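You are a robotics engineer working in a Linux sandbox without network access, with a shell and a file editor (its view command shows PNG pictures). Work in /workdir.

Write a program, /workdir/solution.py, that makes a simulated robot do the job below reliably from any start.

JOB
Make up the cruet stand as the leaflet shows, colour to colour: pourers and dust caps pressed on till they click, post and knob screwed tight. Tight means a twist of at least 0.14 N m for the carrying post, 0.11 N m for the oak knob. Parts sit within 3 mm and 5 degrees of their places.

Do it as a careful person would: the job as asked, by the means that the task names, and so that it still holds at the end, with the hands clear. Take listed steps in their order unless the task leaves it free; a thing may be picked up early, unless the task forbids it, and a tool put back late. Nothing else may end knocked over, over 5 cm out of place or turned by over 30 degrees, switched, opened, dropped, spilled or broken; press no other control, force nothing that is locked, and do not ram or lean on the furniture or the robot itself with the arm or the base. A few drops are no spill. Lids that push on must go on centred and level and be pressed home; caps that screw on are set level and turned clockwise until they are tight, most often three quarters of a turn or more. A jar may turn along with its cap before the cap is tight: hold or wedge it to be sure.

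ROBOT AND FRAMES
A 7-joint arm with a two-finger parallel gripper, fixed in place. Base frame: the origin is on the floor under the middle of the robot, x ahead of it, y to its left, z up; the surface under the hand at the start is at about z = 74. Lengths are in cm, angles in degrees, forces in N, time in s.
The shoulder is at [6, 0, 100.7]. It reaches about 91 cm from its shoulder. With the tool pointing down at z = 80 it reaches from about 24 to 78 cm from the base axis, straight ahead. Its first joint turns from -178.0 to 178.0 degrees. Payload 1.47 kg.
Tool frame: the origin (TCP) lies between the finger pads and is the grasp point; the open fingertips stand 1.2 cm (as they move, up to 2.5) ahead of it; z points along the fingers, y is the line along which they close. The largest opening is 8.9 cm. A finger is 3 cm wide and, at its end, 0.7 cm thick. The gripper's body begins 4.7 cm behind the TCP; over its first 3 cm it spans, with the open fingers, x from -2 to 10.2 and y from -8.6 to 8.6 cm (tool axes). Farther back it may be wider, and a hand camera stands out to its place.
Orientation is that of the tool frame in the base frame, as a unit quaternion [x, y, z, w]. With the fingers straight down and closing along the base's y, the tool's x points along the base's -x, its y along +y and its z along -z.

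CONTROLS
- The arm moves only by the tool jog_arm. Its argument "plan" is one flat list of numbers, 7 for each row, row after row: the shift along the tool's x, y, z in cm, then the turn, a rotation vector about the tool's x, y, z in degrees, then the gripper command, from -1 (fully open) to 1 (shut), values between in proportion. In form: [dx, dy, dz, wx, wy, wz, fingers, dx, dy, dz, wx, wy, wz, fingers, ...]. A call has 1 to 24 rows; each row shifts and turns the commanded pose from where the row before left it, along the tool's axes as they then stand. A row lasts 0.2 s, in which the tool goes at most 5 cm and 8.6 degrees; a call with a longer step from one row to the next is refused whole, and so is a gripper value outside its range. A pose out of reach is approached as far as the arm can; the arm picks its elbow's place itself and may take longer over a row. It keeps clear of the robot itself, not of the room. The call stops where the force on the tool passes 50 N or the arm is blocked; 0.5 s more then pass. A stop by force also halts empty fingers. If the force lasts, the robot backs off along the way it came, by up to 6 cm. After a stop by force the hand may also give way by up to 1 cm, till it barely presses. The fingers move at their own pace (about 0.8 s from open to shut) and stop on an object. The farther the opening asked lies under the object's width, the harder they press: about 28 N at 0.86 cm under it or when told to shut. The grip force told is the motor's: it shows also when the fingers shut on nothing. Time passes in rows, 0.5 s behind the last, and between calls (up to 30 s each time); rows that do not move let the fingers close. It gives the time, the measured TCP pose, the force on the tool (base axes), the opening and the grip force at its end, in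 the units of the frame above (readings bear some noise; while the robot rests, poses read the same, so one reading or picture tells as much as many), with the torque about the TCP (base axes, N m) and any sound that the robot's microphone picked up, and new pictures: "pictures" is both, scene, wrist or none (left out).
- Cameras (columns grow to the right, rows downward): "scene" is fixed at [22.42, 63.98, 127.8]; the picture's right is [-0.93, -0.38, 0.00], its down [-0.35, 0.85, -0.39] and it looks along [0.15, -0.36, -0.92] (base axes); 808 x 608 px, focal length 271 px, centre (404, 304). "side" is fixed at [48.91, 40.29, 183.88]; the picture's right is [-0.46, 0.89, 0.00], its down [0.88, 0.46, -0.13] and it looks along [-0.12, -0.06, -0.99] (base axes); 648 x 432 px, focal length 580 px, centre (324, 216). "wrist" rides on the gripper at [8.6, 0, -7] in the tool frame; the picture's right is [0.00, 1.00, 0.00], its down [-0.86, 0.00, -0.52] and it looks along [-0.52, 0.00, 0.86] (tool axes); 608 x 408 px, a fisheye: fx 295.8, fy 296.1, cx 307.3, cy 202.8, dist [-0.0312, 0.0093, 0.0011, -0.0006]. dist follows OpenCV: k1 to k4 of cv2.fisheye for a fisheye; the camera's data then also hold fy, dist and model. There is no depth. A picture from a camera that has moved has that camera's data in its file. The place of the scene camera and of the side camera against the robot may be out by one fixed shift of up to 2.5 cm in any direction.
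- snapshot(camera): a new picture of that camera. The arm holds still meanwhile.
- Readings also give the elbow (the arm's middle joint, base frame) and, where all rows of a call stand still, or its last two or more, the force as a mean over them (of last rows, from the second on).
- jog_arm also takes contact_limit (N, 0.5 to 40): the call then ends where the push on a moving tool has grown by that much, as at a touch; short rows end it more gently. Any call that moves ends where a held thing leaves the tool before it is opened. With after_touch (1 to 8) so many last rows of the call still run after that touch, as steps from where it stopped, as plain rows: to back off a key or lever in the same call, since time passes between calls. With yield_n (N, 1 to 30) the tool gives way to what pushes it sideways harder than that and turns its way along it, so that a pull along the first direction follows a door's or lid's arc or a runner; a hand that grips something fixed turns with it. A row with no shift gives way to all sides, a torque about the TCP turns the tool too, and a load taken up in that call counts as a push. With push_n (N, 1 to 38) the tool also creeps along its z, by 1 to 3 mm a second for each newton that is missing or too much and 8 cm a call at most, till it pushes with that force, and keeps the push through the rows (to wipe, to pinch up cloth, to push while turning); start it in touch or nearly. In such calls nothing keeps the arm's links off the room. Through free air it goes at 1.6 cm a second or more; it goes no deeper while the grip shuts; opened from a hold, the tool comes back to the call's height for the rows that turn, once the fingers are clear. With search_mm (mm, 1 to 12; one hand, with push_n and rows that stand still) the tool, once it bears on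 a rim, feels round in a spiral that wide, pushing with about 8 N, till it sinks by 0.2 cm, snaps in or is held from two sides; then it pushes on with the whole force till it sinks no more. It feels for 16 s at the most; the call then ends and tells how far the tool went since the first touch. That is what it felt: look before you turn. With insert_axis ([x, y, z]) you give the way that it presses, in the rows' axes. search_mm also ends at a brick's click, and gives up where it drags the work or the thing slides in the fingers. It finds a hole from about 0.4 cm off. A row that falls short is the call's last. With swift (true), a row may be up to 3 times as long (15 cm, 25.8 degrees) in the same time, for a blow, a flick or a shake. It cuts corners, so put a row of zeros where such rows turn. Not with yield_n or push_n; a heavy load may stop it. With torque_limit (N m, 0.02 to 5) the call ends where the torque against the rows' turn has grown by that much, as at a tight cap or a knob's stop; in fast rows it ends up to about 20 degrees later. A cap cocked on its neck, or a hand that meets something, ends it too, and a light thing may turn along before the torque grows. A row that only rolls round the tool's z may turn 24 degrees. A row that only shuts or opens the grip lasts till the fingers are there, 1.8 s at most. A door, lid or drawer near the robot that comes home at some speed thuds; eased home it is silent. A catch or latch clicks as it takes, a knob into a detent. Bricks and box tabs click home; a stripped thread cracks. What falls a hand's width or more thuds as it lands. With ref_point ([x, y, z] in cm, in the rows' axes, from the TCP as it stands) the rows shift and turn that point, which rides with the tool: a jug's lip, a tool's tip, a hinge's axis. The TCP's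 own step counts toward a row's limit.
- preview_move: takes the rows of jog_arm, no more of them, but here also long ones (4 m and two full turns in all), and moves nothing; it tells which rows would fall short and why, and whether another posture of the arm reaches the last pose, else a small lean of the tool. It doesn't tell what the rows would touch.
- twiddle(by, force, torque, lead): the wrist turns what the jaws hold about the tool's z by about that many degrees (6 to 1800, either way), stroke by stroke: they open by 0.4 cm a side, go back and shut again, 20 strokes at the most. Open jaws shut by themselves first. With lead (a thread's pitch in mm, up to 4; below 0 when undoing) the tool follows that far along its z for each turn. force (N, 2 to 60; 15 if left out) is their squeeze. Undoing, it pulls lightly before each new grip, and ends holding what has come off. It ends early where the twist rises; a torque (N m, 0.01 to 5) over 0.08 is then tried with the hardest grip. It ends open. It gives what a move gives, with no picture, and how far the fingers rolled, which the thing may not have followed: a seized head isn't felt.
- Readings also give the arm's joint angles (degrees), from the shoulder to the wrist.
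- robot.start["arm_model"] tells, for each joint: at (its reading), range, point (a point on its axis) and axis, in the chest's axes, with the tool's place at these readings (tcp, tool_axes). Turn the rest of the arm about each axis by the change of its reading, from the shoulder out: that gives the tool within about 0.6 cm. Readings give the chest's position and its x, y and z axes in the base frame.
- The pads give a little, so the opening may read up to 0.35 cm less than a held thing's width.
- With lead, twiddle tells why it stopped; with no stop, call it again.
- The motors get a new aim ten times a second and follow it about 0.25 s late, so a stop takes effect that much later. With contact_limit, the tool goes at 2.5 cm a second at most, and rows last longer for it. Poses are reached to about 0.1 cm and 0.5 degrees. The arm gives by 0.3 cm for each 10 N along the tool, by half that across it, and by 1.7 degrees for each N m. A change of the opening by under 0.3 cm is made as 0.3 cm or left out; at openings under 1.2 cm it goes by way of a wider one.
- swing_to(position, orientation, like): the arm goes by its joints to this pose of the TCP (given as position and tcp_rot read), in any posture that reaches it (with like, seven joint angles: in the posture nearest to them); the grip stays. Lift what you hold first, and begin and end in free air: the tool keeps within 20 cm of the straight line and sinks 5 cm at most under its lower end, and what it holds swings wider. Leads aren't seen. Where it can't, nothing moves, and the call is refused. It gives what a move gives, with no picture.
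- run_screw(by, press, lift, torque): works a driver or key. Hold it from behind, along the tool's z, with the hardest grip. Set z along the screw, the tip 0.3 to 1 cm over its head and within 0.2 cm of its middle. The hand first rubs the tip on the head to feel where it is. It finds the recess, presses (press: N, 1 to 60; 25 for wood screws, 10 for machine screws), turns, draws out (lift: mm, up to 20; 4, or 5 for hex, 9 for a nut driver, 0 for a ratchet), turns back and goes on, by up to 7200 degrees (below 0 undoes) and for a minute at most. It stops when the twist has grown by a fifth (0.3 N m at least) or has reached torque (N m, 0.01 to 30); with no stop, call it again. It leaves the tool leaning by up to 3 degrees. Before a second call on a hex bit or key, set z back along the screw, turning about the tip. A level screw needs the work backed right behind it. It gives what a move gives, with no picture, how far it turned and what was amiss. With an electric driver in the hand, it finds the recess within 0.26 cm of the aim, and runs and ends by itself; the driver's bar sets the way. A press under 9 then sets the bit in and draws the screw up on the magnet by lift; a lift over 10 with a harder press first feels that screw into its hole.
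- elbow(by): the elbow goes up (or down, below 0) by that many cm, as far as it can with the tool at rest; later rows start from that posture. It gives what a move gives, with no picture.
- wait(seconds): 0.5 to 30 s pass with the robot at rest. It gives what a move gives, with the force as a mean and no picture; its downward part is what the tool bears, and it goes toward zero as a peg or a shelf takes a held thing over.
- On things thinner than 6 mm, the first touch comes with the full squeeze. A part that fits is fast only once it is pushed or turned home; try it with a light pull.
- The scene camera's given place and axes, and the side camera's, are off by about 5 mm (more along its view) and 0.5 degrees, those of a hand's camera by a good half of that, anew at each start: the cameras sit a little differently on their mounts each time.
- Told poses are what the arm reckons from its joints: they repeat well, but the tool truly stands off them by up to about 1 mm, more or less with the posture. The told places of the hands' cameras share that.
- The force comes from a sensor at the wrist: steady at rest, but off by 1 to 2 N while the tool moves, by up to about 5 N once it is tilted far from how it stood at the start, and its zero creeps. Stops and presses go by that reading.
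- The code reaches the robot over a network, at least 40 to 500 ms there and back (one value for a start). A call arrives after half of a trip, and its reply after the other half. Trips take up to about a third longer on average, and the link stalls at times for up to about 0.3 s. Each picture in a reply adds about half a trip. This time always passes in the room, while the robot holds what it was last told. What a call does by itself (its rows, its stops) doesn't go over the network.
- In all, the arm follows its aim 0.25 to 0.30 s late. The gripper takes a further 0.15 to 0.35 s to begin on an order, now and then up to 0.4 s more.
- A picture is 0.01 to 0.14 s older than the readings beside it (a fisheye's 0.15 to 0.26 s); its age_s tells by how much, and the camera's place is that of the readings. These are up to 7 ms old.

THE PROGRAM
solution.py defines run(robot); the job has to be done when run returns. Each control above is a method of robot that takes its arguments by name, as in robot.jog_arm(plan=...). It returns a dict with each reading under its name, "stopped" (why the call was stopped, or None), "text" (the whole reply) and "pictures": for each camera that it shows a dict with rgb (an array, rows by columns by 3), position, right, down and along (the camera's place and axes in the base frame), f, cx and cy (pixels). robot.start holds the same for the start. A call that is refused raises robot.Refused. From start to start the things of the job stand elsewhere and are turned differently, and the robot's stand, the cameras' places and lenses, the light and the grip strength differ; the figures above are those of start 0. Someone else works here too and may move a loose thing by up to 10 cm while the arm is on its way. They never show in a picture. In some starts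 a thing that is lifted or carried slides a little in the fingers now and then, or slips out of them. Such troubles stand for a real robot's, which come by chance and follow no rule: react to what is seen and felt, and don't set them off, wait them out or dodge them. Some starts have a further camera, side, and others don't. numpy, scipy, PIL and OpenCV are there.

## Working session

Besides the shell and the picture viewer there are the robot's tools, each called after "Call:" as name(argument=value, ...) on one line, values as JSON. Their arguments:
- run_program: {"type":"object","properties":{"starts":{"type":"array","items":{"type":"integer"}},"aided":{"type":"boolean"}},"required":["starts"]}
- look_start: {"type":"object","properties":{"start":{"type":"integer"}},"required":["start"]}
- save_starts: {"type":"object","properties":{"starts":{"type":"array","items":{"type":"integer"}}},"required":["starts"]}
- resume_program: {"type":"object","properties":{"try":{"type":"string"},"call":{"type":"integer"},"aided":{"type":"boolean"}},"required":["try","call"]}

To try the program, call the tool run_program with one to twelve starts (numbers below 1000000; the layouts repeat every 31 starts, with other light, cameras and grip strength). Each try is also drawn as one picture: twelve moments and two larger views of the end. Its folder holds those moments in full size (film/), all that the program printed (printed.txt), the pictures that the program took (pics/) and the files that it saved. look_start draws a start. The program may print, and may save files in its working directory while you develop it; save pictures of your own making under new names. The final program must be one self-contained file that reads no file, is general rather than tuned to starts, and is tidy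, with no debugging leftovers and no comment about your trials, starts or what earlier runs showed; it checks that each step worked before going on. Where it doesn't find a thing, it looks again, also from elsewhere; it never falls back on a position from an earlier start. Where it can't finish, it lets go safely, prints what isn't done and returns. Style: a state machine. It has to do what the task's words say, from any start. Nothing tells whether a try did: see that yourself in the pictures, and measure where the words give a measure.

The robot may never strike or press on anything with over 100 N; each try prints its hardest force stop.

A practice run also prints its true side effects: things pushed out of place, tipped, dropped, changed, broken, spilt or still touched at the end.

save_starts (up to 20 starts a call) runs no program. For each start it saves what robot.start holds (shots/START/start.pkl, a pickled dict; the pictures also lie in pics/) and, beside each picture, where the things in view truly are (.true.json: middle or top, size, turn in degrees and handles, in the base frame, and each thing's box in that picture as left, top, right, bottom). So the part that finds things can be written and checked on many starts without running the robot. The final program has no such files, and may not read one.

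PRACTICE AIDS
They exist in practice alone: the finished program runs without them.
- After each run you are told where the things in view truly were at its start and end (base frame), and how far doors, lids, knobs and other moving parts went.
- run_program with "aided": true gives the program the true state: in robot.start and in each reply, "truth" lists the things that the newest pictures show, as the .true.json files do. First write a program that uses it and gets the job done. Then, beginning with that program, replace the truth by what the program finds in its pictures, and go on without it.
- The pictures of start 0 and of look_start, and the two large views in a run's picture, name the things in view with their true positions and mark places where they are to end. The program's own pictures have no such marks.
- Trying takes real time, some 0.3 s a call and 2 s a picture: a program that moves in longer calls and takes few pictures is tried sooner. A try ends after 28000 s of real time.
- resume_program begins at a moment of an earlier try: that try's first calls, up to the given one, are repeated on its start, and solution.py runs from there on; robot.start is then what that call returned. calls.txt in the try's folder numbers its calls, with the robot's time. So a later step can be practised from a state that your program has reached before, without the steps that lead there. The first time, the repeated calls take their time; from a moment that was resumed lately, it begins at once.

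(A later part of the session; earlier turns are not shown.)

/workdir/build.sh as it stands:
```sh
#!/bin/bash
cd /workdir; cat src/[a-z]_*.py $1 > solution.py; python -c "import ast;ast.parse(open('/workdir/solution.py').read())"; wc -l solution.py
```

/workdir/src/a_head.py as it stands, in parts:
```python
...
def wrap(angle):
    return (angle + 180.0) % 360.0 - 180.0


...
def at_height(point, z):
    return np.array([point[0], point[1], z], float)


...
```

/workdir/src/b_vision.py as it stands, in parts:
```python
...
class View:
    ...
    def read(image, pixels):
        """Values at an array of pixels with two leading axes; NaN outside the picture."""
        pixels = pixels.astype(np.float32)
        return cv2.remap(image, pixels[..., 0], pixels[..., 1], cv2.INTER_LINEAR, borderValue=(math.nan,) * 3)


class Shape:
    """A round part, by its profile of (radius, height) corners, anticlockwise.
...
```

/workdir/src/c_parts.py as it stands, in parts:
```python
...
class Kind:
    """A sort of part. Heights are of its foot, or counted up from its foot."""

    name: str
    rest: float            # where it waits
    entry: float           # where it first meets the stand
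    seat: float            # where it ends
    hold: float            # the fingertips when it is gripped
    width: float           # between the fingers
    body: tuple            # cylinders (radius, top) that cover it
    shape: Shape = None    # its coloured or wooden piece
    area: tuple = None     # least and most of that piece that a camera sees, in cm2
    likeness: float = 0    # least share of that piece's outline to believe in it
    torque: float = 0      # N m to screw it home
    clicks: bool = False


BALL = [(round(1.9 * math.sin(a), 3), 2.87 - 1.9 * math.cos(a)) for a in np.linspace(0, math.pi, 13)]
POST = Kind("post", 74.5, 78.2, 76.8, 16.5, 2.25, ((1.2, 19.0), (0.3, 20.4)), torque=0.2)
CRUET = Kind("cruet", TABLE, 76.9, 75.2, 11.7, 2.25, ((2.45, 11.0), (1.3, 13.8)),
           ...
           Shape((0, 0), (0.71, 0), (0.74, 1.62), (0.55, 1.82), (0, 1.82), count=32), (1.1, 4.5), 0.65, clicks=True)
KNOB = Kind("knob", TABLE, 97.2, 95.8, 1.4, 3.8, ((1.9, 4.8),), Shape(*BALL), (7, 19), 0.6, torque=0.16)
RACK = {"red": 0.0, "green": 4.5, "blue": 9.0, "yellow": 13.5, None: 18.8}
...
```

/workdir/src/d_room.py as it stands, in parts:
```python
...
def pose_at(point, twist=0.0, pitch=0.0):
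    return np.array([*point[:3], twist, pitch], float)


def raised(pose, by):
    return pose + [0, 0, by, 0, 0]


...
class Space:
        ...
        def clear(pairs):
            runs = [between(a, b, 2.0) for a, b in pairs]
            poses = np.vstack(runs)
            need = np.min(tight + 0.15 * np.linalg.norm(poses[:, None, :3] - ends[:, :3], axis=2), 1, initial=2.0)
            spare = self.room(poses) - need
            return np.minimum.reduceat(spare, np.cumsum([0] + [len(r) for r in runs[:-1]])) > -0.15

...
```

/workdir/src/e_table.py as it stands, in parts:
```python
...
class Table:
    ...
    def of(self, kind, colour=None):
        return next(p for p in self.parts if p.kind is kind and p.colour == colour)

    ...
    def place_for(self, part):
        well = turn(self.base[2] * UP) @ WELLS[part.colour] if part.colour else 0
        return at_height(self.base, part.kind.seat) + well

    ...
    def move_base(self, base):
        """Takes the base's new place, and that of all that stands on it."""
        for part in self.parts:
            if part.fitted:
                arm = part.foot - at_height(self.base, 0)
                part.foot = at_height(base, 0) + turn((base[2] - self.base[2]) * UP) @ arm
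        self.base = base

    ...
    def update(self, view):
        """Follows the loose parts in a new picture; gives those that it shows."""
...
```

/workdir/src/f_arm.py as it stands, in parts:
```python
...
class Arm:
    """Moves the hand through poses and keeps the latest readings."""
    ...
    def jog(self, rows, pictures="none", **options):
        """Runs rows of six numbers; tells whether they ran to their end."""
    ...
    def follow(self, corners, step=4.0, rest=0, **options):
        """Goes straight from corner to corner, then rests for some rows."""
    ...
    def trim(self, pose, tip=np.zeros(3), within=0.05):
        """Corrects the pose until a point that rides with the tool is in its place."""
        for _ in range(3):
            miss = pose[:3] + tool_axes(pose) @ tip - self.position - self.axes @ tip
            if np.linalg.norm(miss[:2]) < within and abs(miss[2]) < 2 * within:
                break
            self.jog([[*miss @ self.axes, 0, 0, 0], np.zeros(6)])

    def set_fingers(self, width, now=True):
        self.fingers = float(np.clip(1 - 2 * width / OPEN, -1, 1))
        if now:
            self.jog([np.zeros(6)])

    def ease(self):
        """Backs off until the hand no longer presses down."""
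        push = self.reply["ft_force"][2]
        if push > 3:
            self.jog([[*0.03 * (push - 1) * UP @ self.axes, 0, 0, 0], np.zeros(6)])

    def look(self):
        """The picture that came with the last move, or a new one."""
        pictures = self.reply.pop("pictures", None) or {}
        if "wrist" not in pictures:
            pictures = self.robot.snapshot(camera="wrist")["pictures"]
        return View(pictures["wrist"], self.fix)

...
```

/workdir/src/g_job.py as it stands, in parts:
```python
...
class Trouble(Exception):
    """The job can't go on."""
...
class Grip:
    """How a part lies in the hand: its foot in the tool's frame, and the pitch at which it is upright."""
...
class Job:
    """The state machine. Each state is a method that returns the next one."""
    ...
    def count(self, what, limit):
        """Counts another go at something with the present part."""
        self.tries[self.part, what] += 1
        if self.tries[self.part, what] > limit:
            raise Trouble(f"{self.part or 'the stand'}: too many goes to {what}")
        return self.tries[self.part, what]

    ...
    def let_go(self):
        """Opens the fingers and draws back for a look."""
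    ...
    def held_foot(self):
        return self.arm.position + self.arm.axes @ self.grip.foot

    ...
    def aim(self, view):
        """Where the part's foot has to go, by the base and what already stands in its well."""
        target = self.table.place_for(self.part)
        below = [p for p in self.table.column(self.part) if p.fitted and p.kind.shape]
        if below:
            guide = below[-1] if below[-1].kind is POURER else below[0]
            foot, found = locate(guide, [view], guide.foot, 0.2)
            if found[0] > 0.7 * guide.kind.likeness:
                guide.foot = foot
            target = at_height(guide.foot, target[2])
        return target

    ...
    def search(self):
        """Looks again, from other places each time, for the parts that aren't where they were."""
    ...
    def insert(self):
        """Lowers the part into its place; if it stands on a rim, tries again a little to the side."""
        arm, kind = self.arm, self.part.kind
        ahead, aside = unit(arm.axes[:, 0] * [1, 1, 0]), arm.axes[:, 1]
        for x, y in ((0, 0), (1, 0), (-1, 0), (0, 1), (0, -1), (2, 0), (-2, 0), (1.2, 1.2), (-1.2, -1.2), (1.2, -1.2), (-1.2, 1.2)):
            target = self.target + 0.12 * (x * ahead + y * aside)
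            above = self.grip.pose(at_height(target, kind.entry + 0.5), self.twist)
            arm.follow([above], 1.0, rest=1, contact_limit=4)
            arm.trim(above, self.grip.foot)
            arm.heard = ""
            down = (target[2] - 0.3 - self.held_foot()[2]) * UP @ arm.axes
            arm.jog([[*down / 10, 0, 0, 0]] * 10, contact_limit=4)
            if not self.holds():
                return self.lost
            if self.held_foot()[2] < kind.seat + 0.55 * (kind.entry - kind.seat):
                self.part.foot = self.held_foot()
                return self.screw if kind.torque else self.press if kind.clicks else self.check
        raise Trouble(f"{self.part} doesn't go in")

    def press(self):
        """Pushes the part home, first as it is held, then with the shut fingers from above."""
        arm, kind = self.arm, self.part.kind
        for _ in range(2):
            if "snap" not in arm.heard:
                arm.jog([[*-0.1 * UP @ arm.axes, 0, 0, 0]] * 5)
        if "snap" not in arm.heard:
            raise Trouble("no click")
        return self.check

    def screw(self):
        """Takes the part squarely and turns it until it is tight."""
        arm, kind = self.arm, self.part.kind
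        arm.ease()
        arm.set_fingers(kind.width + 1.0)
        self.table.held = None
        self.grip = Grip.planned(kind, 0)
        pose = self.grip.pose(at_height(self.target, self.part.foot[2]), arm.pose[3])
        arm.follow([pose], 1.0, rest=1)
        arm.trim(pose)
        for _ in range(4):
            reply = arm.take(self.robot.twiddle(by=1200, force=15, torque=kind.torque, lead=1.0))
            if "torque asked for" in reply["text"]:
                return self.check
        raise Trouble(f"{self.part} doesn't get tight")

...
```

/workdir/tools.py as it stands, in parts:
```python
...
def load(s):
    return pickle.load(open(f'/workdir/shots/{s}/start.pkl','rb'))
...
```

View /workdir/tmp/a.png

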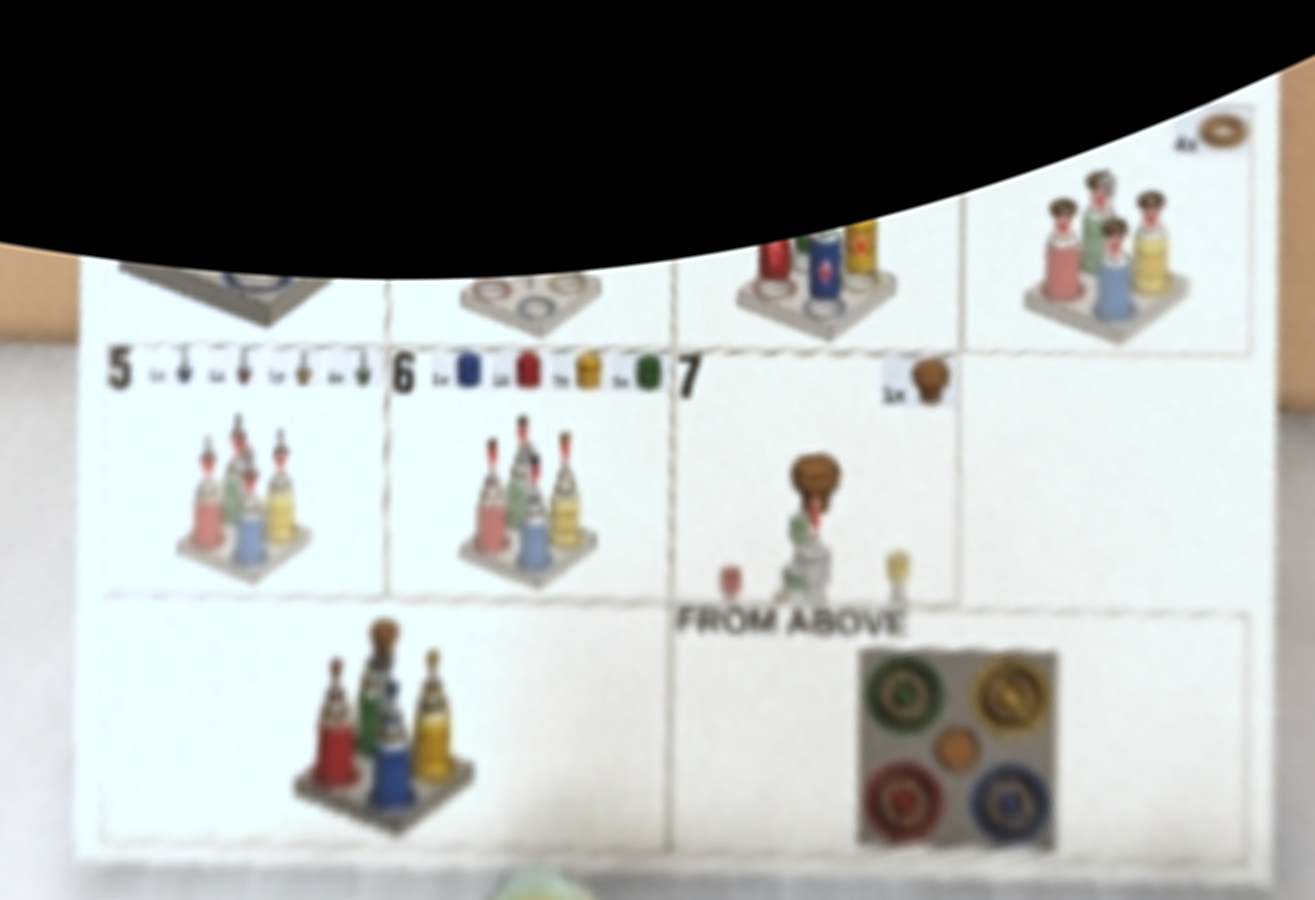

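```bash
cd /workdir && grep -n twiddle runs/010_start3/calls.txt; grep -E 'post|survey' runs/010_start3/log.txt | cut -c1-250; cat > solution.py <<'E'
import numpy as np
def run(robot):
    def show(t,r): print(t, r['position'], r['ft_force'], r['torque'], r['width'], r['gripper_force'], r['joint angles'][6], r.get('heard'), r['stopped'])
    print(robot.start['text'])
    show('start',robot.start)
    r=robot.jog_arm(plan=[0,0,0,0,0,0,1]); show('grip',r)
    for i in range(8):
        r=robot.jog_arm(plan=[0,0,0,0,0,2,1,0,0,0,0,0,0,1]); show('roll',r)
    r=robot.jog_arm(plan=[0,0,0,0,0,0,0.2]); show('open',r)
    r=robot.jog_arm(plan=[0,0,0,0,0,0,1]); show('grip',r)
    r=robot.jog_arm(plan=[0,0,0,0,0,1,1]*20,torque_limit=0.17); show('limit',r)
    r=robot.jog_arm(plan=[0,0,0,0,0,0,0.2]); show('open',r)
E
```

```text
30:30 136.0 s twiddle
31:31 179.7 s twiddle
14 t41 survey>choose None q3 -44 fix [-0.16 -0.01  0.77 -0.11  0.01 -0.09] base [47.94  9.49  4.13] leaflet (array([68.51, 10.38, 74.  ]), np.float64(3.1881191571077707)) missing []
16 t51 approach>take post q3 -49 pitch 0 twist 0.0 foot [ 57.38 -27.27  74.5 ] true-est [ 0.12 -0.03  0.  ] tilt 0
19 t57 take>carry post q3 -50 w 2.24 g 25.3 F [-0.4, -0.2, -1.0] foot [ 57.36 -27.28  77.85] true-est [ 0.14 -0.12  0.05] tilt 0
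20 t62 carry>insert post q3 -33 w 2.24 g 24.6 F [-0.1, -0.1, -1.1] foot [48.08  9.45 80.1 ] true-est [ 0.22  0.05 -0.  ] tilt 0 aim [0. 0.] tw 0.0
25 t68 insert>screw post q3 -33 w 2.2 g 24.8 F [-3.4, 0.4, -0.8] foot [47.79  9.6  77.2 ] true-est [ 0.21 -0.1  -0.  ] tilt 0 heard ''
32 t180 screw>check post q3 2  heard '' rolled 363.0 z 95.74
34 t183 check>choose post q3 2 true-est [ 0.07 -0.02  0.  ] tilt 0
```

Call:
resume_program(try="010_start3", call=31)

```text
start 3: the program ran to its end; ended at 194 s after 13 calls; force stops 0; side effects: none; picture: runs/012_start3/film.png
truly, at the start (base frame, cm): marble cruet base middle [48.0, 9.5, 76.1], turned 4.0 degrees; olive oil cruet middle [60.5, 34.2, 80.9], turned -12.0 degrees; cork drip collar middle [39.0, -35.1, 74.5], turned -92.0 degrees; sunflower oil cruet middle [42.0, 42.7, 80.9], turned -164.0 degrees; cork drip collar middle [64.1, 2.3, 74.5], turned 21.0 degrees; wine vinegar cruet middle [33.5, 22.8, 80.9], turned 140.0 degrees; cork drip collar middle [47.8, -5.0, 74.5], turned -75.0 degrees; rice vinegar cruet middle [28.9, 35.6, 80.9], turned 175.0 degrees; cork drip collar middle [31.9, -26.0, 74.5], turned -179.0 degrees; carrying post middle [57.5, -27.3, 84.7], turned 180.0 degrees; green pourer middle [57.5, -13.0, 79.0], turned -90.0 degrees; green dust cap middle [39.5, -8.9, 74.9], turned -5.0 degrees; yellow pourer middle [57.5, -22.0, 79.0], turned -90.0 degrees; yellow dust cap middle [69.9, -14.4, 74.9], turned -22.0 degrees; red pourer middle [57.5, -8.5, 79.0], turned -90.0 degrees; red dust cap middle [35.4, 5.1, 74.9], turned -8.0 degrees
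truly, at the end (base frame, cm): marble cruet base middle [48.0, 9.5, 76.1], turned 4.0 degrees; olive oil cruet middle [60.5, 34.2, 80.9], turned -12.0 degrees; cork drip collar middle [39.0, -35.1, 74.5], turned -92.0 degrees; sunflower oil cruet middle [42.0, 42.7, 80.9], turned -164.0 degrees; cork drip collar middle [64.1, 2.3, 74.5], turned 21.0 degrees; wine vinegar cruet middle [33.5, 22.8, 80.9], turned 140.0 degrees; cork drip collar middle [47.8, -5.0, 74.5], turned -75.0 degrees; rice vinegar cruet middle [28.9, 35.6, 80.9], turned 175.0 degrees; cork drip collar middle [31.9, -26.0, 74.5], turned -179.0 degrees; carrying post middle [48.0, 9.5, 87.0], turned -144.0 degrees; green pourer middle [57.5, -13.0, 79.0], turned -90.0 degrees; green dust cap middle [39.5, -8.9, 74.9], turned -5.0 degrees; yellow pourer middle [57.5, -22.0, 79.0], turned -90.0 degrees; yellow dust cap middle [69.9, -14.4, 74.9], turned -22.0 degrees; red pourer middle [57.5, -8.5, 79.0], turned -90.0 degrees; red dust cap middle [35.4, 5.1, 74.9], turned -8.0 degrees
time: 179.7
position: [48.01, 9.53, 95.72]
tcp_rot: [0.99, 0.143, -0.006, -0.001]
ft_force: [-0.1, 0.4, 0.0]
mean force: [-0.12, 0.35, 0.03]
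torque: [-0.07, -0.03, 0.02]
width: 3.48
gripper_force: 0.0
joint angles: [10.2, -6.1, 2.5, 125.2, 0.5, 61.6, -4.0]
elbow: [8.01, 0.6, 130.4]
chest position: [0.0, -0.0, 100.7]
chest axes: [[1.0, 0.0, 0.0], [0.0, 1.0, 0.0], [0.0, 0.0, 1.0]]
fingers rolled: 363.0
strokes: 5
stopped: the twist at the wrist rose to the torque asked for
start [48.01, 9.53, 95.72] [-0.1, 0.4, 0.0] [-0.07, -0.03, 0.02] 3.48 0.0 -4.0 None the twist at the wrist rose to the torque asked for
grip [48.01, 9.53, 95.73] [-0.1, 0.4, 0.0] [-0.06, -0.01, 0.01] 2.24 24.8 -4.0 None None
roll [47.99, 9.53, 95.73] [-0.6, -0.3, 0.5] [0.0, -0.02, 0.23] 2.2 25.1 -2.4 None None
roll [47.99, 9.53, 95.73] [-0.4, 0.0, 0.3] [-0.03, -0.03, 0.25] 2.2 24.9 -0.6 None None
roll [47.96, 9.53, 95.73] [-1.2, -0.4, 0.2] [-0.04, -0.01, 0.39] 2.24 24.9 1.5 None None
roll [47.99, 9.54, 95.72] [-2.7, -0.8, 0.3] [-0.09, 0.0, 0.35] 2.28 25.4 3.4 None None
roll [48.01, 9.54, 95.72] [0.2, -0.4, -0.3] [-0.02, -0.04, 0.32] 2.32 24.8 5.5 None None
roll [48.01, 9.54, 95.72] [-0.1, -0.2, -0.1] [-0.04, -0.04, 0.3] 2.32 24.6 7.6 None None
roll [48.01, 9.54, 95.72] [-0.3, -0.3, 0.3] [-0.03, -0.07, 0.29] 2.36 25.2 9.4 None None
roll [48.01, 9.55, 95.72] [-0.4, -0.2, 0.2] [-0.04, -0.07, 0.28] 2.36 24.8 11.6 None None
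open [48.01, 9.55, 95.72] [-0.4, 0.0, 0.2] [-0.01, -0.06, 0.0] 3.52 0.0 12.1 None None
grip [48.01, 9.54, 95.72] [-0.3, 0.0, 0.1] [-0.01, -0.05, 0.01] 2.36 25.0 12.1 None None
limit [48.0, 9.54, 95.72] [-0.2, 0.1, 0.1] [-0.02, -0.04, -0.09] 2.36 24.4 12.5 None stopped in row 3: the torque grew by the amount asked; the commanded pose is now the measured one
open [48.0, 9.55, 95.72] [-0.3, 0.2, 0.0] [-0.03, -0.05, 0.01] 3.52 0.0 12.0 None None
```

```bash
cd /workdir && python - <<'E'
s=open('src/g_job.py').read()
a=s.index('    def press(self):'); b=s.index('    def screw(self):')
s=s[:a]+'''    def press(self):
        """Pushes the part home as it is held."""
        return self.check if self.arm.bear_down(0.8 * self.arm.reply["gripper_force"]) else self.push

    def push(self):
        """Pushes the part home with the shut fingers on its top."""
        arm, kind = self.arm, self.part.kind
        self.let_go()
        top = pose_at(at_height(self.target, kind.seat + kind.body[-1][1] + 2.5), self.twist)
        arm.set_fingers(0, now=False)
        arm.follow([raised(arm.pose, 1.5), raised(top, 2.0)], 2.0, rest=2)
        arm.trim(raised(top, 2.0))
        arm.follow([raised(top, -0.5)], 0.3, contact_limit=4)
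        if not arm.bear_down(32):
            raise Trouble("no click")
        return self.check

'''+s[b:]
open('src/g_job.py','w').write(s)
s=open('src/f_arm.py').read()
a=s.index('    def ease(self):'); b=s.index('    def look(self):')
s=s[:a]+'''    def bear_down(self, most):
        """Presses straight down in small steps, up to a force; tells whether something clicked."""
        start = self.position
        for _ in range(14):
            if "snap" in self.heard or self.reply["ft_force"][2] > most or self.position[2] < start[2] - 0.6:
                break
            step = at_height(start - self.position, -0.2)
            self.jog([[*step @ self.axes / 2, 0, 0, 0]] * 2 + [np.zeros(6)])
        return "snap" in self.heard

    def ease(self):
        """Backs off until the hand no longer presses down."""
        start = self.position
        for _ in range(4):
            push = self.reply["ft_force"][2]
            if push < 4 or self.position[2] > start[2] + 0.1:
                break
            self.jog([[*at_height(start - self.position, 0.035 * push) @ self.axes, 0, 0, 0], np.zeros(6)])

'''+s[b:]
open('src/f_arm.py','w').write(s)
E
cat > dbg.py <<'E'


import pickle as _pk
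np.set_printoptions(suppress=True,linewidth=200,precision=2)
_L=open('log.txt','w')
def _P(*x): _L.write(' '.join(str(v) for v in x)+'\n'); _L.flush()
_CR={'green':'olive','blue':'rice','red':'wine','yellow':'sunflower'}
def _truth(job,p,near):
    T=job.arm.reply.get('truth') or []
    key={'post':'carrying post','cruet':f"{_CR.get(p.colour)}",'collar':'collar','pourer':f'{p.colour} pourer','cap':f'{p.colour} dust cap','knob':'oak knob'}[p.kind.name]
    L=[t for t in T if key in t['name']]
    if not L or near is None: return ''
    t=min(L,key=lambda t:gap(t['centre'],near))
    d=np.array([*t['centre'][:2],t['foot_top_z'][0]])-near
    return f"err {d} tilt {t['tilt']}"+(' !!' if abs(d).max()>0.28 or t['tilt']>2 else '')
_S=[]
def _dump(job,n):
    t=job.table; P=t.parts; ix=lambda p: None if p is None else P.index(p)
    plain=lambda d:{k:v for k,v in d.items() if isinstance(v,(int,float,str,bool,tuple,np.ndarray,np.floating,type(None)))}
    _S.append(dict(time=job.arm.reply['time'],next=n.__name__ if n else None,table=plain(vars(t)),held=ix(t.held),part=ix(job.part),
        parts=[plain(vars(p)) for p in P],job=plain(vars(job)),grip=job.grip and vars(job.grip).copy(),arm=dict(fix=job.arm.fix,fingers=job.arm.fingers,heard=job.arm.heard),
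        tries={(ix(k[0]),k[1]):v for k,v in job.tries.items()}))
    _pk.dump(_S,open('states.pkl','wb'))
_NOTE=[]
def _wrap(name):
    f=getattr(Job,name)
    def g(self):
        self.tight=self.loose=self.checked=None
        try: n=f(self)
        except BaseException as e:
            _P(f"t{self.arm.reply['time']:.1f}",name,self.part,'EXC !!',repr(e),self.arm.reply['position'],self.arm.reply['ft_force'],self.arm.width,*_NOTE); _NOTE.clear(); raise
        a=self.arm; p=self.part; x=''
        if name=='survey': x=f'fix {a.fix} base {self.table.base} missing {[str(q) for q in self.table.parts if q.foot is None]}'
        if name=='approach': x=f'pitch {self.grip.pitch} twist {self.twist} foot {p.foot} '+_truth(self,p,p.foot)
        if name in('take','carry','insert','press','push') and self.table.held: x=f'w {a.width} g {a.reply["gripper_force"]} F {a.reply["ft_force"]} foot {self.held_foot()} '+_truth(self,p,self.held_foot())
        if name=='carry' and self.tight: x+=f' tight {self.tight[1]} loose {self.loose[0]} {self.loose[1]}'
        if name=='carry' and getattr(self,'target',None) is not None: x+=f' aim {(self.target-self.table.place_for(p))[:2]} tw {self.twist}'
        if name=='push': x+=f' F {a.reply["ft_force"]} z {a.position[2]}'
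        if name=='check': x=(f'seen {self.checked[0]-self.table.place_for(p)} {self.checked[1]} ' if self.checked else '')+_truth(self,p,self.table.place_for(p))
        if name!='choose' or n.__name__!='approach': _P(f"t{a.reply['time']:.1f} {name}>{n.__name__ if n else None} {p} q3 {a.joints[2]:.0f} n{_N[0]}",x,*_NOTE); _NOTE.clear()
        _N[0]=0
        _dump(self,n)
        return n
    g.__name__=name; setattr(Job,name,g)
_names=list(vars(Job))
for _n in _names[_names.index('survey'):]:
    if callable(getattr(Job,_n)) and _n[0]!='_': _wrap(_n)
_N=[0]
_take=Arm.take
def _t(self,reply):
    _N[0]+=1
    s=str(reply.get('stopped') or '')
    if 'force on the tool changed' in s: _NOTE.append(f"<touch z{reply['position'][2]}>")
    elif s: _NOTE.append(f"<{'' if 'torque asked' in s else '!! '}{s[:110]} {reply['position']} {reply['ft_force']}>")
    if reply.get('fingers rolled') is not None: _NOTE.append(f"<rolled {reply['fingers rolled']} z{reply['position'][2]}>")
    if reply.get('heard'): _NOTE.append(f"<{reply['heard']}{'' if reply['heard']=='snap' else ' !!'} F{reply['ft_force'][2]} z{reply['position'][2]}>")
    return _take(self,reply)
Arm.take=_t
E
cat > resume.py <<'E'
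"""resume.py TRY TIME : builds solution.py that carries on from the state saved at that time"""
import sys,pickle,base64,subprocess
r,t=sys.argv[1],float(sys.argv[2])
S=[s for s in pickle.load(open(f'runs/{r}/states.pkl','rb')) if abs(s['time']-t)<0.06][0]
if len(sys.argv)>3: S['next']=sys.argv[3]
call=[l.split()[0] for l in open(f'runs/{r}/calls.txt') if l[0].isdigit() and abs(float(l.split()[1])-t)<0.06][-1]
subprocess.run(['./build.sh','dbg.py'])
open('solution.py','a').write(f'''
def _survey(self):
    import base64
    S=_pk.loads(base64.b64decode({base64.b64encode(pickle.dumps(S))!r}))
    t=self.table; P=t.parts; ob=lambda i: None if i is None else P[i]
    vars(t).update(S['table']); vars(self).update(S['job']); vars(self.arm).update(S['arm'])
    for p,d in zip(P,S['parts']): vars(p).update(d)
    t.held=ob(S['held']); self.part=ob(S['part']); self.grip=S['grip'] and Grip(**S['grip'])
    self.tries=Counter({{(ob(k[0]),k[1]):v for k,v in S['tries'].items()}})
    return getattr(self,S['next'])
Job.survey=_survey
''')
print('call',call,'next',S['next'])
E
cat > sm.py <<'E'
"""sm.py PREFIX [pattern] : the unusual lines of the logs"""
import sys,glob,re
USUAL={'survey>choose','approach>take','take>carry','carry>insert','insert>check','insert>press','insert>screw','press>check','screw>check','check>choose','choose>inspect','choose>finish','inspect>finish'}
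for d in sorted(glob.glob(f'/workdir/runs/{sys.argv[1]}*')):
    L=open(d+'/log.txt').read().splitlines(); g=[float(x) for l in L for x in re.findall(r' g ([\d.]+)',l)]
    print('==',d.split('/')[-1],'grip',g and g[0],open(d+'/printed.txt').read().strip().replace('\n','; ')[:200])
    for l in L:
        w=l.split()
        if len(sys.argv)>2:
            if re.search(sys.argv[2],l): print(l[:330])
        elif '!!' in l or w[1] not in USUAL or l.count('<touch')>1 or (w[1][:6]=='survey' and 'missing []' not in l): print(l[:330])
E
./build.sh dbg.py
```

```text
1200 solution.py
```

Call:
run_program(starts=[0,7], aided=true)

```text
start 0: the program ran to its end; ended at 957 s after 288 calls; force stops 0; side effects: none; picture: runs/013_start0/film.png
truly, at the start (base frame, cm): marble cruet base middle [35.4, 41.6, 76.1], turned 26.0 degrees; olive oil cruet middle [7.8, 58.4, 80.9], turned -162.0 degrees; cork drip collar middle [56.7, -3.1, 74.5], turned -57.0 degrees; sunflower oil cruet middle [22.3, 29.5, 80.9], turned -19.0 degrees; cork drip collar middle [55.0, 6.1, 74.5], turned -150.0 degrees; wine vinegar cruet middle [24.2, 64.4, 80.9], turned 113.0 degrees; cork drip collar middle [47.5, 8.2, 74.5], turned -54.0 degrees; rice vinegar cruet middle [12.5, 50.5, 80.9], turned 54.0 degrees; cork drip collar middle [49.1, 18.5, 74.5], turned -105.0 degrees; carrying post middle [70.6, 17.8, 84.7], turned -135.0 degrees; green pourer middle [60.5, 27.9, 79.0], turned -45.0 degrees; green dust cap middle [38.8, 25.7, 74.9], turned 132.0 degrees; yellow pourer middle [66.8, 21.6, 79.0], turned -45.0 degrees; yellow dust cap middle [39.9, 13.2, 74.9], turned 151.0 degrees; red pourer middle [57.3, 31.1, 79.0], turned -45.0 degrees; red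 dust cap middle [80.5, 16.0, 74.9], turned 84.0 degrees
truly, at the end (base frame, cm): marble cruet base middle [35.5, 41.6, 76.1], turned 25.0 degrees; olive oil cruet middle [29.1, 43.8, 82.1], turned -129.0 degrees; cork drip collar middle [29.0, 43.9, 86.9], turned 8.0 degrees; sunflower oil cruet middle [37.7, 47.9, 82.1], turned -23.0 degrees; cork drip collar middle [37.7, 47.9, 86.9], turned -100.0 degrees; wine vinegar cruet middle [33.2, 35.3, 82.1], turned 72.0 degrees; cork drip collar middle [33.3, 35.3, 86.9], turned -33.0 degrees; rice vinegar cruet middle [41.7, 39.3, 82.1], turned -21.0 degrees; cork drip collar middle [41.8, 39.3, 86.9], turned -121.0 degrees; carrying post middle [35.5, 41.6, 87.0], turned -97.0 degrees; green pourer middle [29.1, 43.8, 90.8], turned 8.0 degrees; green dust cap middle [29.1, 43.8, 93.9], turned 146.0 degrees; yellow pourer middle [37.7, 47.9, 90.8], turned 52.0 degrees; yellow dust cap middle [37.7, 47.9, 93.9], turned -173.0 degrees; red pourer middle [33.2, 35.3, 90.8], turned -34.0 degrees; red dust cap middle [33.2, 35.3, 93.9], turned 124.0 degrees

start 7: the program ran to its end; ended at 855 s after 286 calls; force stops 0; side effects: none; picture: runs/013_start7/film.png
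truly, at the start (base frame, cm): marble cruet base middle [54.3, 12.8, 76.1], turned -5.0 degrees; olive oil cruet middle [39.5, 28.7, 80.9], turned 76.0 degrees; cork drip collar middle [45.4, -24.0, 74.5], turned -39.0 degrees; sunflower oil cruet middle [55.9, -5.4, 80.9], turned -178.0 degrees; cork drip collar middle [32.1, -27.6, 74.5], turned 105.0 degrees; wine vinegar cruet middle [35.1, 9.3, 80.9], turned 113.0 degrees; cork drip collar middle [42.5, -7.4, 74.5], turned -6.0 degrees; rice vinegar cruet middle [59.8, 32.3, 80.9], turned 168.0 degrees; cork drip collar middle [46.5, -38.0, 74.5], turned 121.0 degrees; carrying post middle [64.9, -39.3, 84.7], turned -167.0 degrees; green pourer middle [61.5, -25.4, 79.0], turned -77.0 degrees; green dust cap middle [40.8, -34.4, 74.9], turned -32.0 degrees; yellow pourer middle [63.6, -34.1, 79.0], turned -77.0 degrees; yellow dust cap middle [32.7, -42.6, 74.9], turned 43.0 degrees; red pourer middle [60.5, -21.0, 79.0], turned -77.0 degrees; red dust cap middle [29.0, -45.9, 74.9], turned -20.0 degrees
truly, at the end (base frame, cm): marble cruet base middle [54.3, 12.8, 76.1], turned -5.0 degrees; olive oil cruet middle [50.0, 17.9, 82.1], turned 57.0 degrees; cork drip collar middle [49.2, 8.6, 86.9], turned -7.0 degrees; sunflower oil cruet middle [59.4, 17.2, 82.1], turned -154.0 degrees; cork drip collar middle [50.0, 17.9, 86.9], turned 174.0 degrees; wine vinegar cruet middle [49.2, 8.6, 82.1], turned 96.0 degrees; cork drip collar middle [58.7, 7.6, 86.9], turned -17.0 degrees; rice vinegar cruet middle [58.7, 7.7, 82.1], turned 115.0 degrees; cork drip collar middle [59.4, 17.1, 86.9], turned -177.0 degrees; carrying post middle [54.3, 12.8, 87.0], turned -118.0 degrees; green pourer middle [50.0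, 17.9, 90.8], turned -71.0 degrees; green dust cap middle [50.0, 17.9, 93.9], turned 6.0 degrees; yellow pourer middle [59.4, 17.2, 90.8], turned 11.0 degrees; yellow dust cap middle [59.4, 17.2, 93.9], turned 119.0 degrees; red pourer middle [49.2, 8.6, 90.8], turned 5.0 degrees; red dust cap middle [49.2, 8.6, 93.9], turned 115.0 degrees
```

```bash
cd /workdir; python sm.py 013
```

```text
== 013_start0 grip 28.1 
t58.3 approach>take post q3 -22 n2 pitch 4 twist 0.0 foot [70.32 17.78 74.5 ] err [0.28 0.02 0.  ] tilt 0 !!
t65.8 take>carry post q3 -21 n3 w 2.32 g 28.1 F [-0.3, 0.1, -1.7] foot [70.27 17.84 77.76] err [0.33 0.06 0.04] tilt 0 !!
t456.2 insert>press pourer (yellow) q3 17 n2 w 2.6 g 28.2 F [-0.2, -0.3, 1.2] foot [37.61 47.67 87.36] err [0.09 0.33 0.04] tilt 0 !! <touch z91.64>
t467.1 press>check pourer (yellow) q3 17 n7 w 2.6 g 27.7 F [-2.2, -1.7, 17.6] foot [37.62 47.71 87.22] err [ 0.18  0.29 -0.02] tilt 1 !! <snap F17.6 z91.5>
t778.4 insert>screw knob q3 -2 n10 w 3.84 g 27.6 F [0.5, 0.3, 0.9] foot [35.35 41.39 96.44]  <touch z100.93> <touch z101.06> <touch z100.36>
t956.7 finish>None knob q3 22 n1 
== 013_start7 grip 28.5 
t854.6 finish>None knob q3 6 n1 
```

```bash
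cd /workdir; python sm.py 013 'knob|press>|push>|screw>|insert>press cap'
```

```text
== 013_start0 grip 28.1 
t193.4 screw>check post q3 25 n7  <rolled 1050.0 z95.95> <the twist at the wrist rose to the torque asked for [35.5, 41.67, 95.91] [-0.2, -0.4, -0.1]> <rolled 363.0 z95.91>
t467.1 press>check pourer (yellow) q3 17 n7 w 2.6 g 27.7 F [-2.2, -1.7, 17.6] foot [37.62 47.71 87.22] err [ 0.18  0.29 -0.02] tilt 1 !! <snap F17.6 z91.5>
t511.5 press>check pourer (blue) q3 9 n6 w 2.6 g 27.8 F [-2.6, -1.8, 15.0] foot [41.71 39.32 87.19]  <snap F15.0 z91.5>
t550.4 press>check pourer (green) q3 16 n5 w 2.6 g 28.2 F [-2.3, -1.1, 14.1] foot [28.97 43.83 87.18] err [ 0.23 -0.03  0.02] tilt 1 <snap F14.1 z91.51>
t587.0 press>check pourer (red) q3 17 n5 w 2.56 g 27.5 F [-2.5, -1.4, 15.1] foot [33.19 35.22 87.23] err [ 0.11  0.08 -0.03] tilt 0 <snap F15.1 z91.53>
t620.2 insert>press cap (yellow) q3 20 n5 w 1.48 g 28.0 F [-0.3, -0.1, 1.1] foot [37.63 47.81 93.16] err [0.07 0.09 0.04] tilt 0 <touch z96.17>
t626.4 press>check cap (yellow) q3 20 n4 w 1.48 g 27.8 F [-1.2, -1.6, 10.8] foot [37.68 47.8  93.04] err [ 0.02  0.1  -0.04] tilt 1 <snap F10.8 z96.05>
t653.6 insert>press cap (green) q3 24 n2 w 1.48 g 27.7 F [-0.1, 0.3, 1.1] foot [28.95 43.78 93.15] err [0.05 0.02 0.05] tilt 0 <touch z96.16>
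t659.9 press>check cap (green) q3 24 n4 w 1.48 g 28.3 F [0.5, -0.3, 11.0] foot [28.96 43.81 93.02] err [ 0.04 -0.01 -0.02] tilt 1 <snap F11.0 z96.03>
t687.9 insert>press cap (blue) q3 36 n2 w 1.48 g 27.7 F [-0.2, -0.1, 0.9] foot [41.8  39.08 93.16]  <touch z96.2>
t694.1 press>check cap (blue) q3 36 n4 w 1.48 g 27.5 F [-0.3, -0.4, 11.1] foot [41.82 39.14 93.05]  <snap F11.1 z96.09>
t733.7 insert>press cap (red) q3 -9 n5 w 1.44 g 27.4 F [0.3, 0.4, 1.2] foot [33.16 35.28 93.15] err [0.04 0.02 0.05] tilt 0 <touch z96.39>
t739.9 press>check cap (red) q3 -8 n4 w 1.44 g 27.8 F [0.1, -0.4, 10.5] foot [33.21 35.32 93.02] err [-0.01 -0.02 -0.02] tilt 1 <snap F10.5 z96.26>
t749.9 approach>take knob q3 -1 n1 pitch 0 twist -10.0 foot [32.71 61.55 74.  ] 
t757.5 take>carry knob q3 -0 n3 w 3.84 g 28.0 F [-0.1, -0.4, -0.3] foot [32.68 61.57 75.95] 
t761.7 carry>insert knob q3 -3 n1 w 3.84 g 28.0 F [-0.1, 0.0, 0.0] foot [35.36 41.5  99.14]  tight [0.19] loose [ 0.05  0.01  0.1  -1.91] [0.43] aim [0. 0.] tw -10.0
t778.4 insert>screw knob q3 -2 n10 w 3.84 g 27.6 F [0.5, 0.3, 0.9] foot [35.35 41.39 96.44]  <touch z100.93> <touch z101.06> <touch z100.36>
t950.5 screw>check knob q3 27 n5  <rolled 1060.0 z100.16> <rolled 900.0 z100.05> <the twist at the wrist rose to the torque asked for [35.51, 41.59, 100.09] [-0.1, 0.2, 0.5]> <rolled 183.0 z100.09>
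t953.9 check>choose knob q3 27 n2 seen [0.03 0.07 0.24] [0.84] 
t953.9 choose>finish knob q3 27 n0 
t956.7 finish>None knob q3 22 n1 
== 013_start7 grip 28.5 
t180.9 screw>check post q3 5 n6  <rolled 1060.0 z96.0> <the twist at the wrist rose to the torque asked for [54.33, 12.8, 95.87] [-0.1, 0.2, -0.3]> <rolled 390.0 z95.87>
t414.5 press>check pourer (yellow) q3 6 n6 w 2.55 g 27.4 F [-3.4, -0.4, 15.3] foot [59.35 17.17 87.2 ] err [ 0.25  0.13 -0.  ] tilt 1 <snap F15.3 z91.47>
t452.7 press>check pourer (blue) q3 -2 n6 w 2.61 g 27.5 F [-3.0, 2.6, 14.7] foot [58.67  7.59 87.25]  <snap F14.7 z91.55>
t488.4 press>check pourer (red) q3 1 n5 w 2.55 g 27.3 F [-1.7, 2.8, 13.9] foot [49.24  8.51 87.21] err [ 0.06 -0.01 -0.01] tilt 0 <snap F13.9 z91.53>
t524.1 press>check pourer (green) q3 12 n6 w 2.55 g 28.0 F [-2.5, 1.8, 15.7] foot [50.   17.83 87.22] err [ 0.1  -0.03 -0.02] tilt 0 <snap F15.7 z91.5>
t553.2 insert>press cap (blue) q3 -0 n5 w 1.45 g 28.0 F [0.0, 0.1, 1.0] foot [58.49  7.6  93.12]  <touch z96.21>
t558.2 press>check cap (blue) q3 -0 n4 w 1.45 g 27.7 F [0.9, 0.4, 10.3] foot [58.52  7.61 93.  ]  <snap F10.3 z96.09>
t585.1 insert>press cap (green) q3 11 n2 w 1.45 g 27.7 F [0.0, 0.4, 0.5] foot [49.81 17.77 93.15] err [-0.01  0.13  0.05] tilt 0 <touch z96.16>
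t590.1 press>check cap (green) q3 11 n4 w 1.45 g 27.7 F [0.4, 0.9, 9.8] foot [49.87 17.79 93.03] err [ 0.03  0.01 -0.03] tilt 0 <snap F9.8 z96.04>
t617.6 insert>press cap (red) q3 -2 n2 w 1.45 g 27.5 F [-0.6, 1.0, 1.1] foot [49.06  8.46 93.15] err [0.04 0.04 0.05] tilt 0 <touch z96.16>
t622.7 press>check cap (red) q3 -2 n4 w 1.45 g 28.1 F [0.2, 1.5, 9.6] foot [49.11  8.48 93.02] err [-0.01  0.02 -0.02] tilt 1 <snap F9.6 z96.03>
t653.4 insert>press cap (yellow) q3 1 n5 w 1.48 g 28.4 F [-0.1, 0.4, 1.3] foot [59.24 17.15 93.16] err [-0.04  0.05  0.04] tilt 0 <touch z96.19>
t658.4 press>check cap (yellow) q3 1 n4 w 1.48 g 28.0 F [0.6, 0.7, 8.9] foot [59.36 17.14 93.03] err [-0.06  0.06 -0.03] tilt 1 <snap F8.9 z96.06>
t667.2 approach>take knob q3 10 n1 pitch 0 twist 0.0 foot [31.25 18.62 74.  ] 
t673.5 take>carry knob q3 11 n3 w 3.83 g 27.7 F [-0.5, 0.5, -0.5] foot [31.18 18.59 76.  ] 
t677.4 carry>insert knob q3 1 n1 w 3.83 g 27.5 F [-0.3, 0.5, -0.2] foot [54.33 12.7  99.19]  tight [0.2] loose [ 0.09  0.02 -0.06  0.04] [0.23] aim [0. 0.] tw 0.0
t681.3 insert>screw knob q3 1 n2 w 3.83 g 28.1 F [-0.5, 0.9, 0.4] foot [54.19 12.76 96.43]  <touch z100.32>
t850.0 screw>check knob q3 7 n6  <rolled 1050.0 z100.16> <rolled 900.0 z100.07> <the twist at the wrist rose to the torque asked for [54.3, 12.79, 100.08] [-0.3, 0.9, -0.4]> <rolled 183.0 z100.08>
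t852.5 check>choose knob q3 7 n2 seen [-0.02 -0.01  0.15] [0.87] 
t852.5 choose>finish knob q3 7 n0 
t854.6 finish>None knob q3 6 n1 
```

View /workdir/runs/013_start0/film.png

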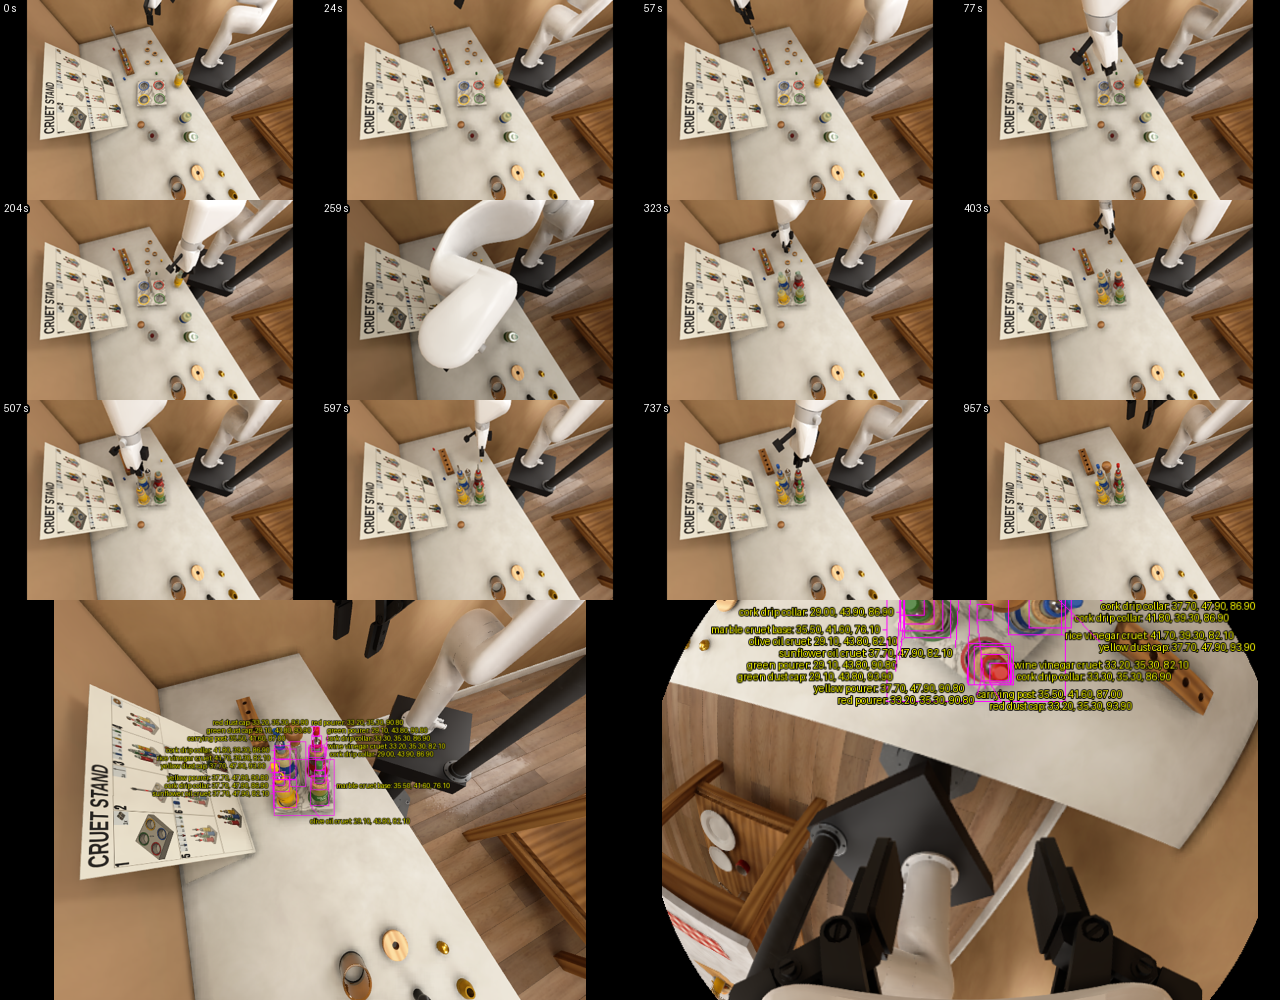

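```bash
cd /workdir && python - <<'E'
import re
def sub(f,a,b):
    s=open(f).read(); assert s.count(a)==1,(f,a,s.count(a)); open(f,'w').write(s.replace(a,b))
sub('src/c_parts.py','    clicks: bool = False\n','    lead: float = 0        # of its thread, in mm\n    clicks: bool = False\n')
sub('src/c_parts.py','(0.3, 20.4)), torque=0.2)','(0.3, 20.4)), torque=0.2, lead=1.0)')
sub('src/c_parts.py','97.2, 95.8, 1.4, 3.8, ((1.9, 4.8),), Shape(*BALL), (7, 19), 0.6, torque=0.16)','97.2, 96.0, 1.4, 3.8, ((1.9, 4.8),), Shape(*BALL), (7, 19), 0.6, torque=0.16, lead=0.7)')
sub('src/g_job.py','torque=kind.torque, lead=1.0))','torque=kind.torque, lead=kind.lead))')
sub('src/g_job.py','''            if "torque asked for" in reply["text"]:
''','''            if "torque asked for" in reply["text"]:
                self.target = at_height(arm.position, kind.seat)
''')
sub('src/g_job.py','''        if below:
            guide''','''        if self.part.kind is KNOB:
            return at_height(self.table.of(POST).foot, target[2])
        if below:
            guide''')
sub('src/g_job.py','kind.seat + 0.55 * (kind.entry - kind.seat)','kind.seat + 0.6 * (kind.entry - kind.seat)')
sub('src/e_table.py','''        """Takes the base's new place, and that of all that stands on it."""
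        for part in self.parts:
            if part.fitted:
''','''        """Takes the base's new place and, if it has really moved, that of all that stands on it."""
        moved = gap(base, self.base) > 0.4 or abs(wrap(base[2] - self.base[2])) > 3
        for part in self.parts:
            if part.fitted and moved:
''')
E
./build.sh dbg.py
```

```text
1205 solution.py
```

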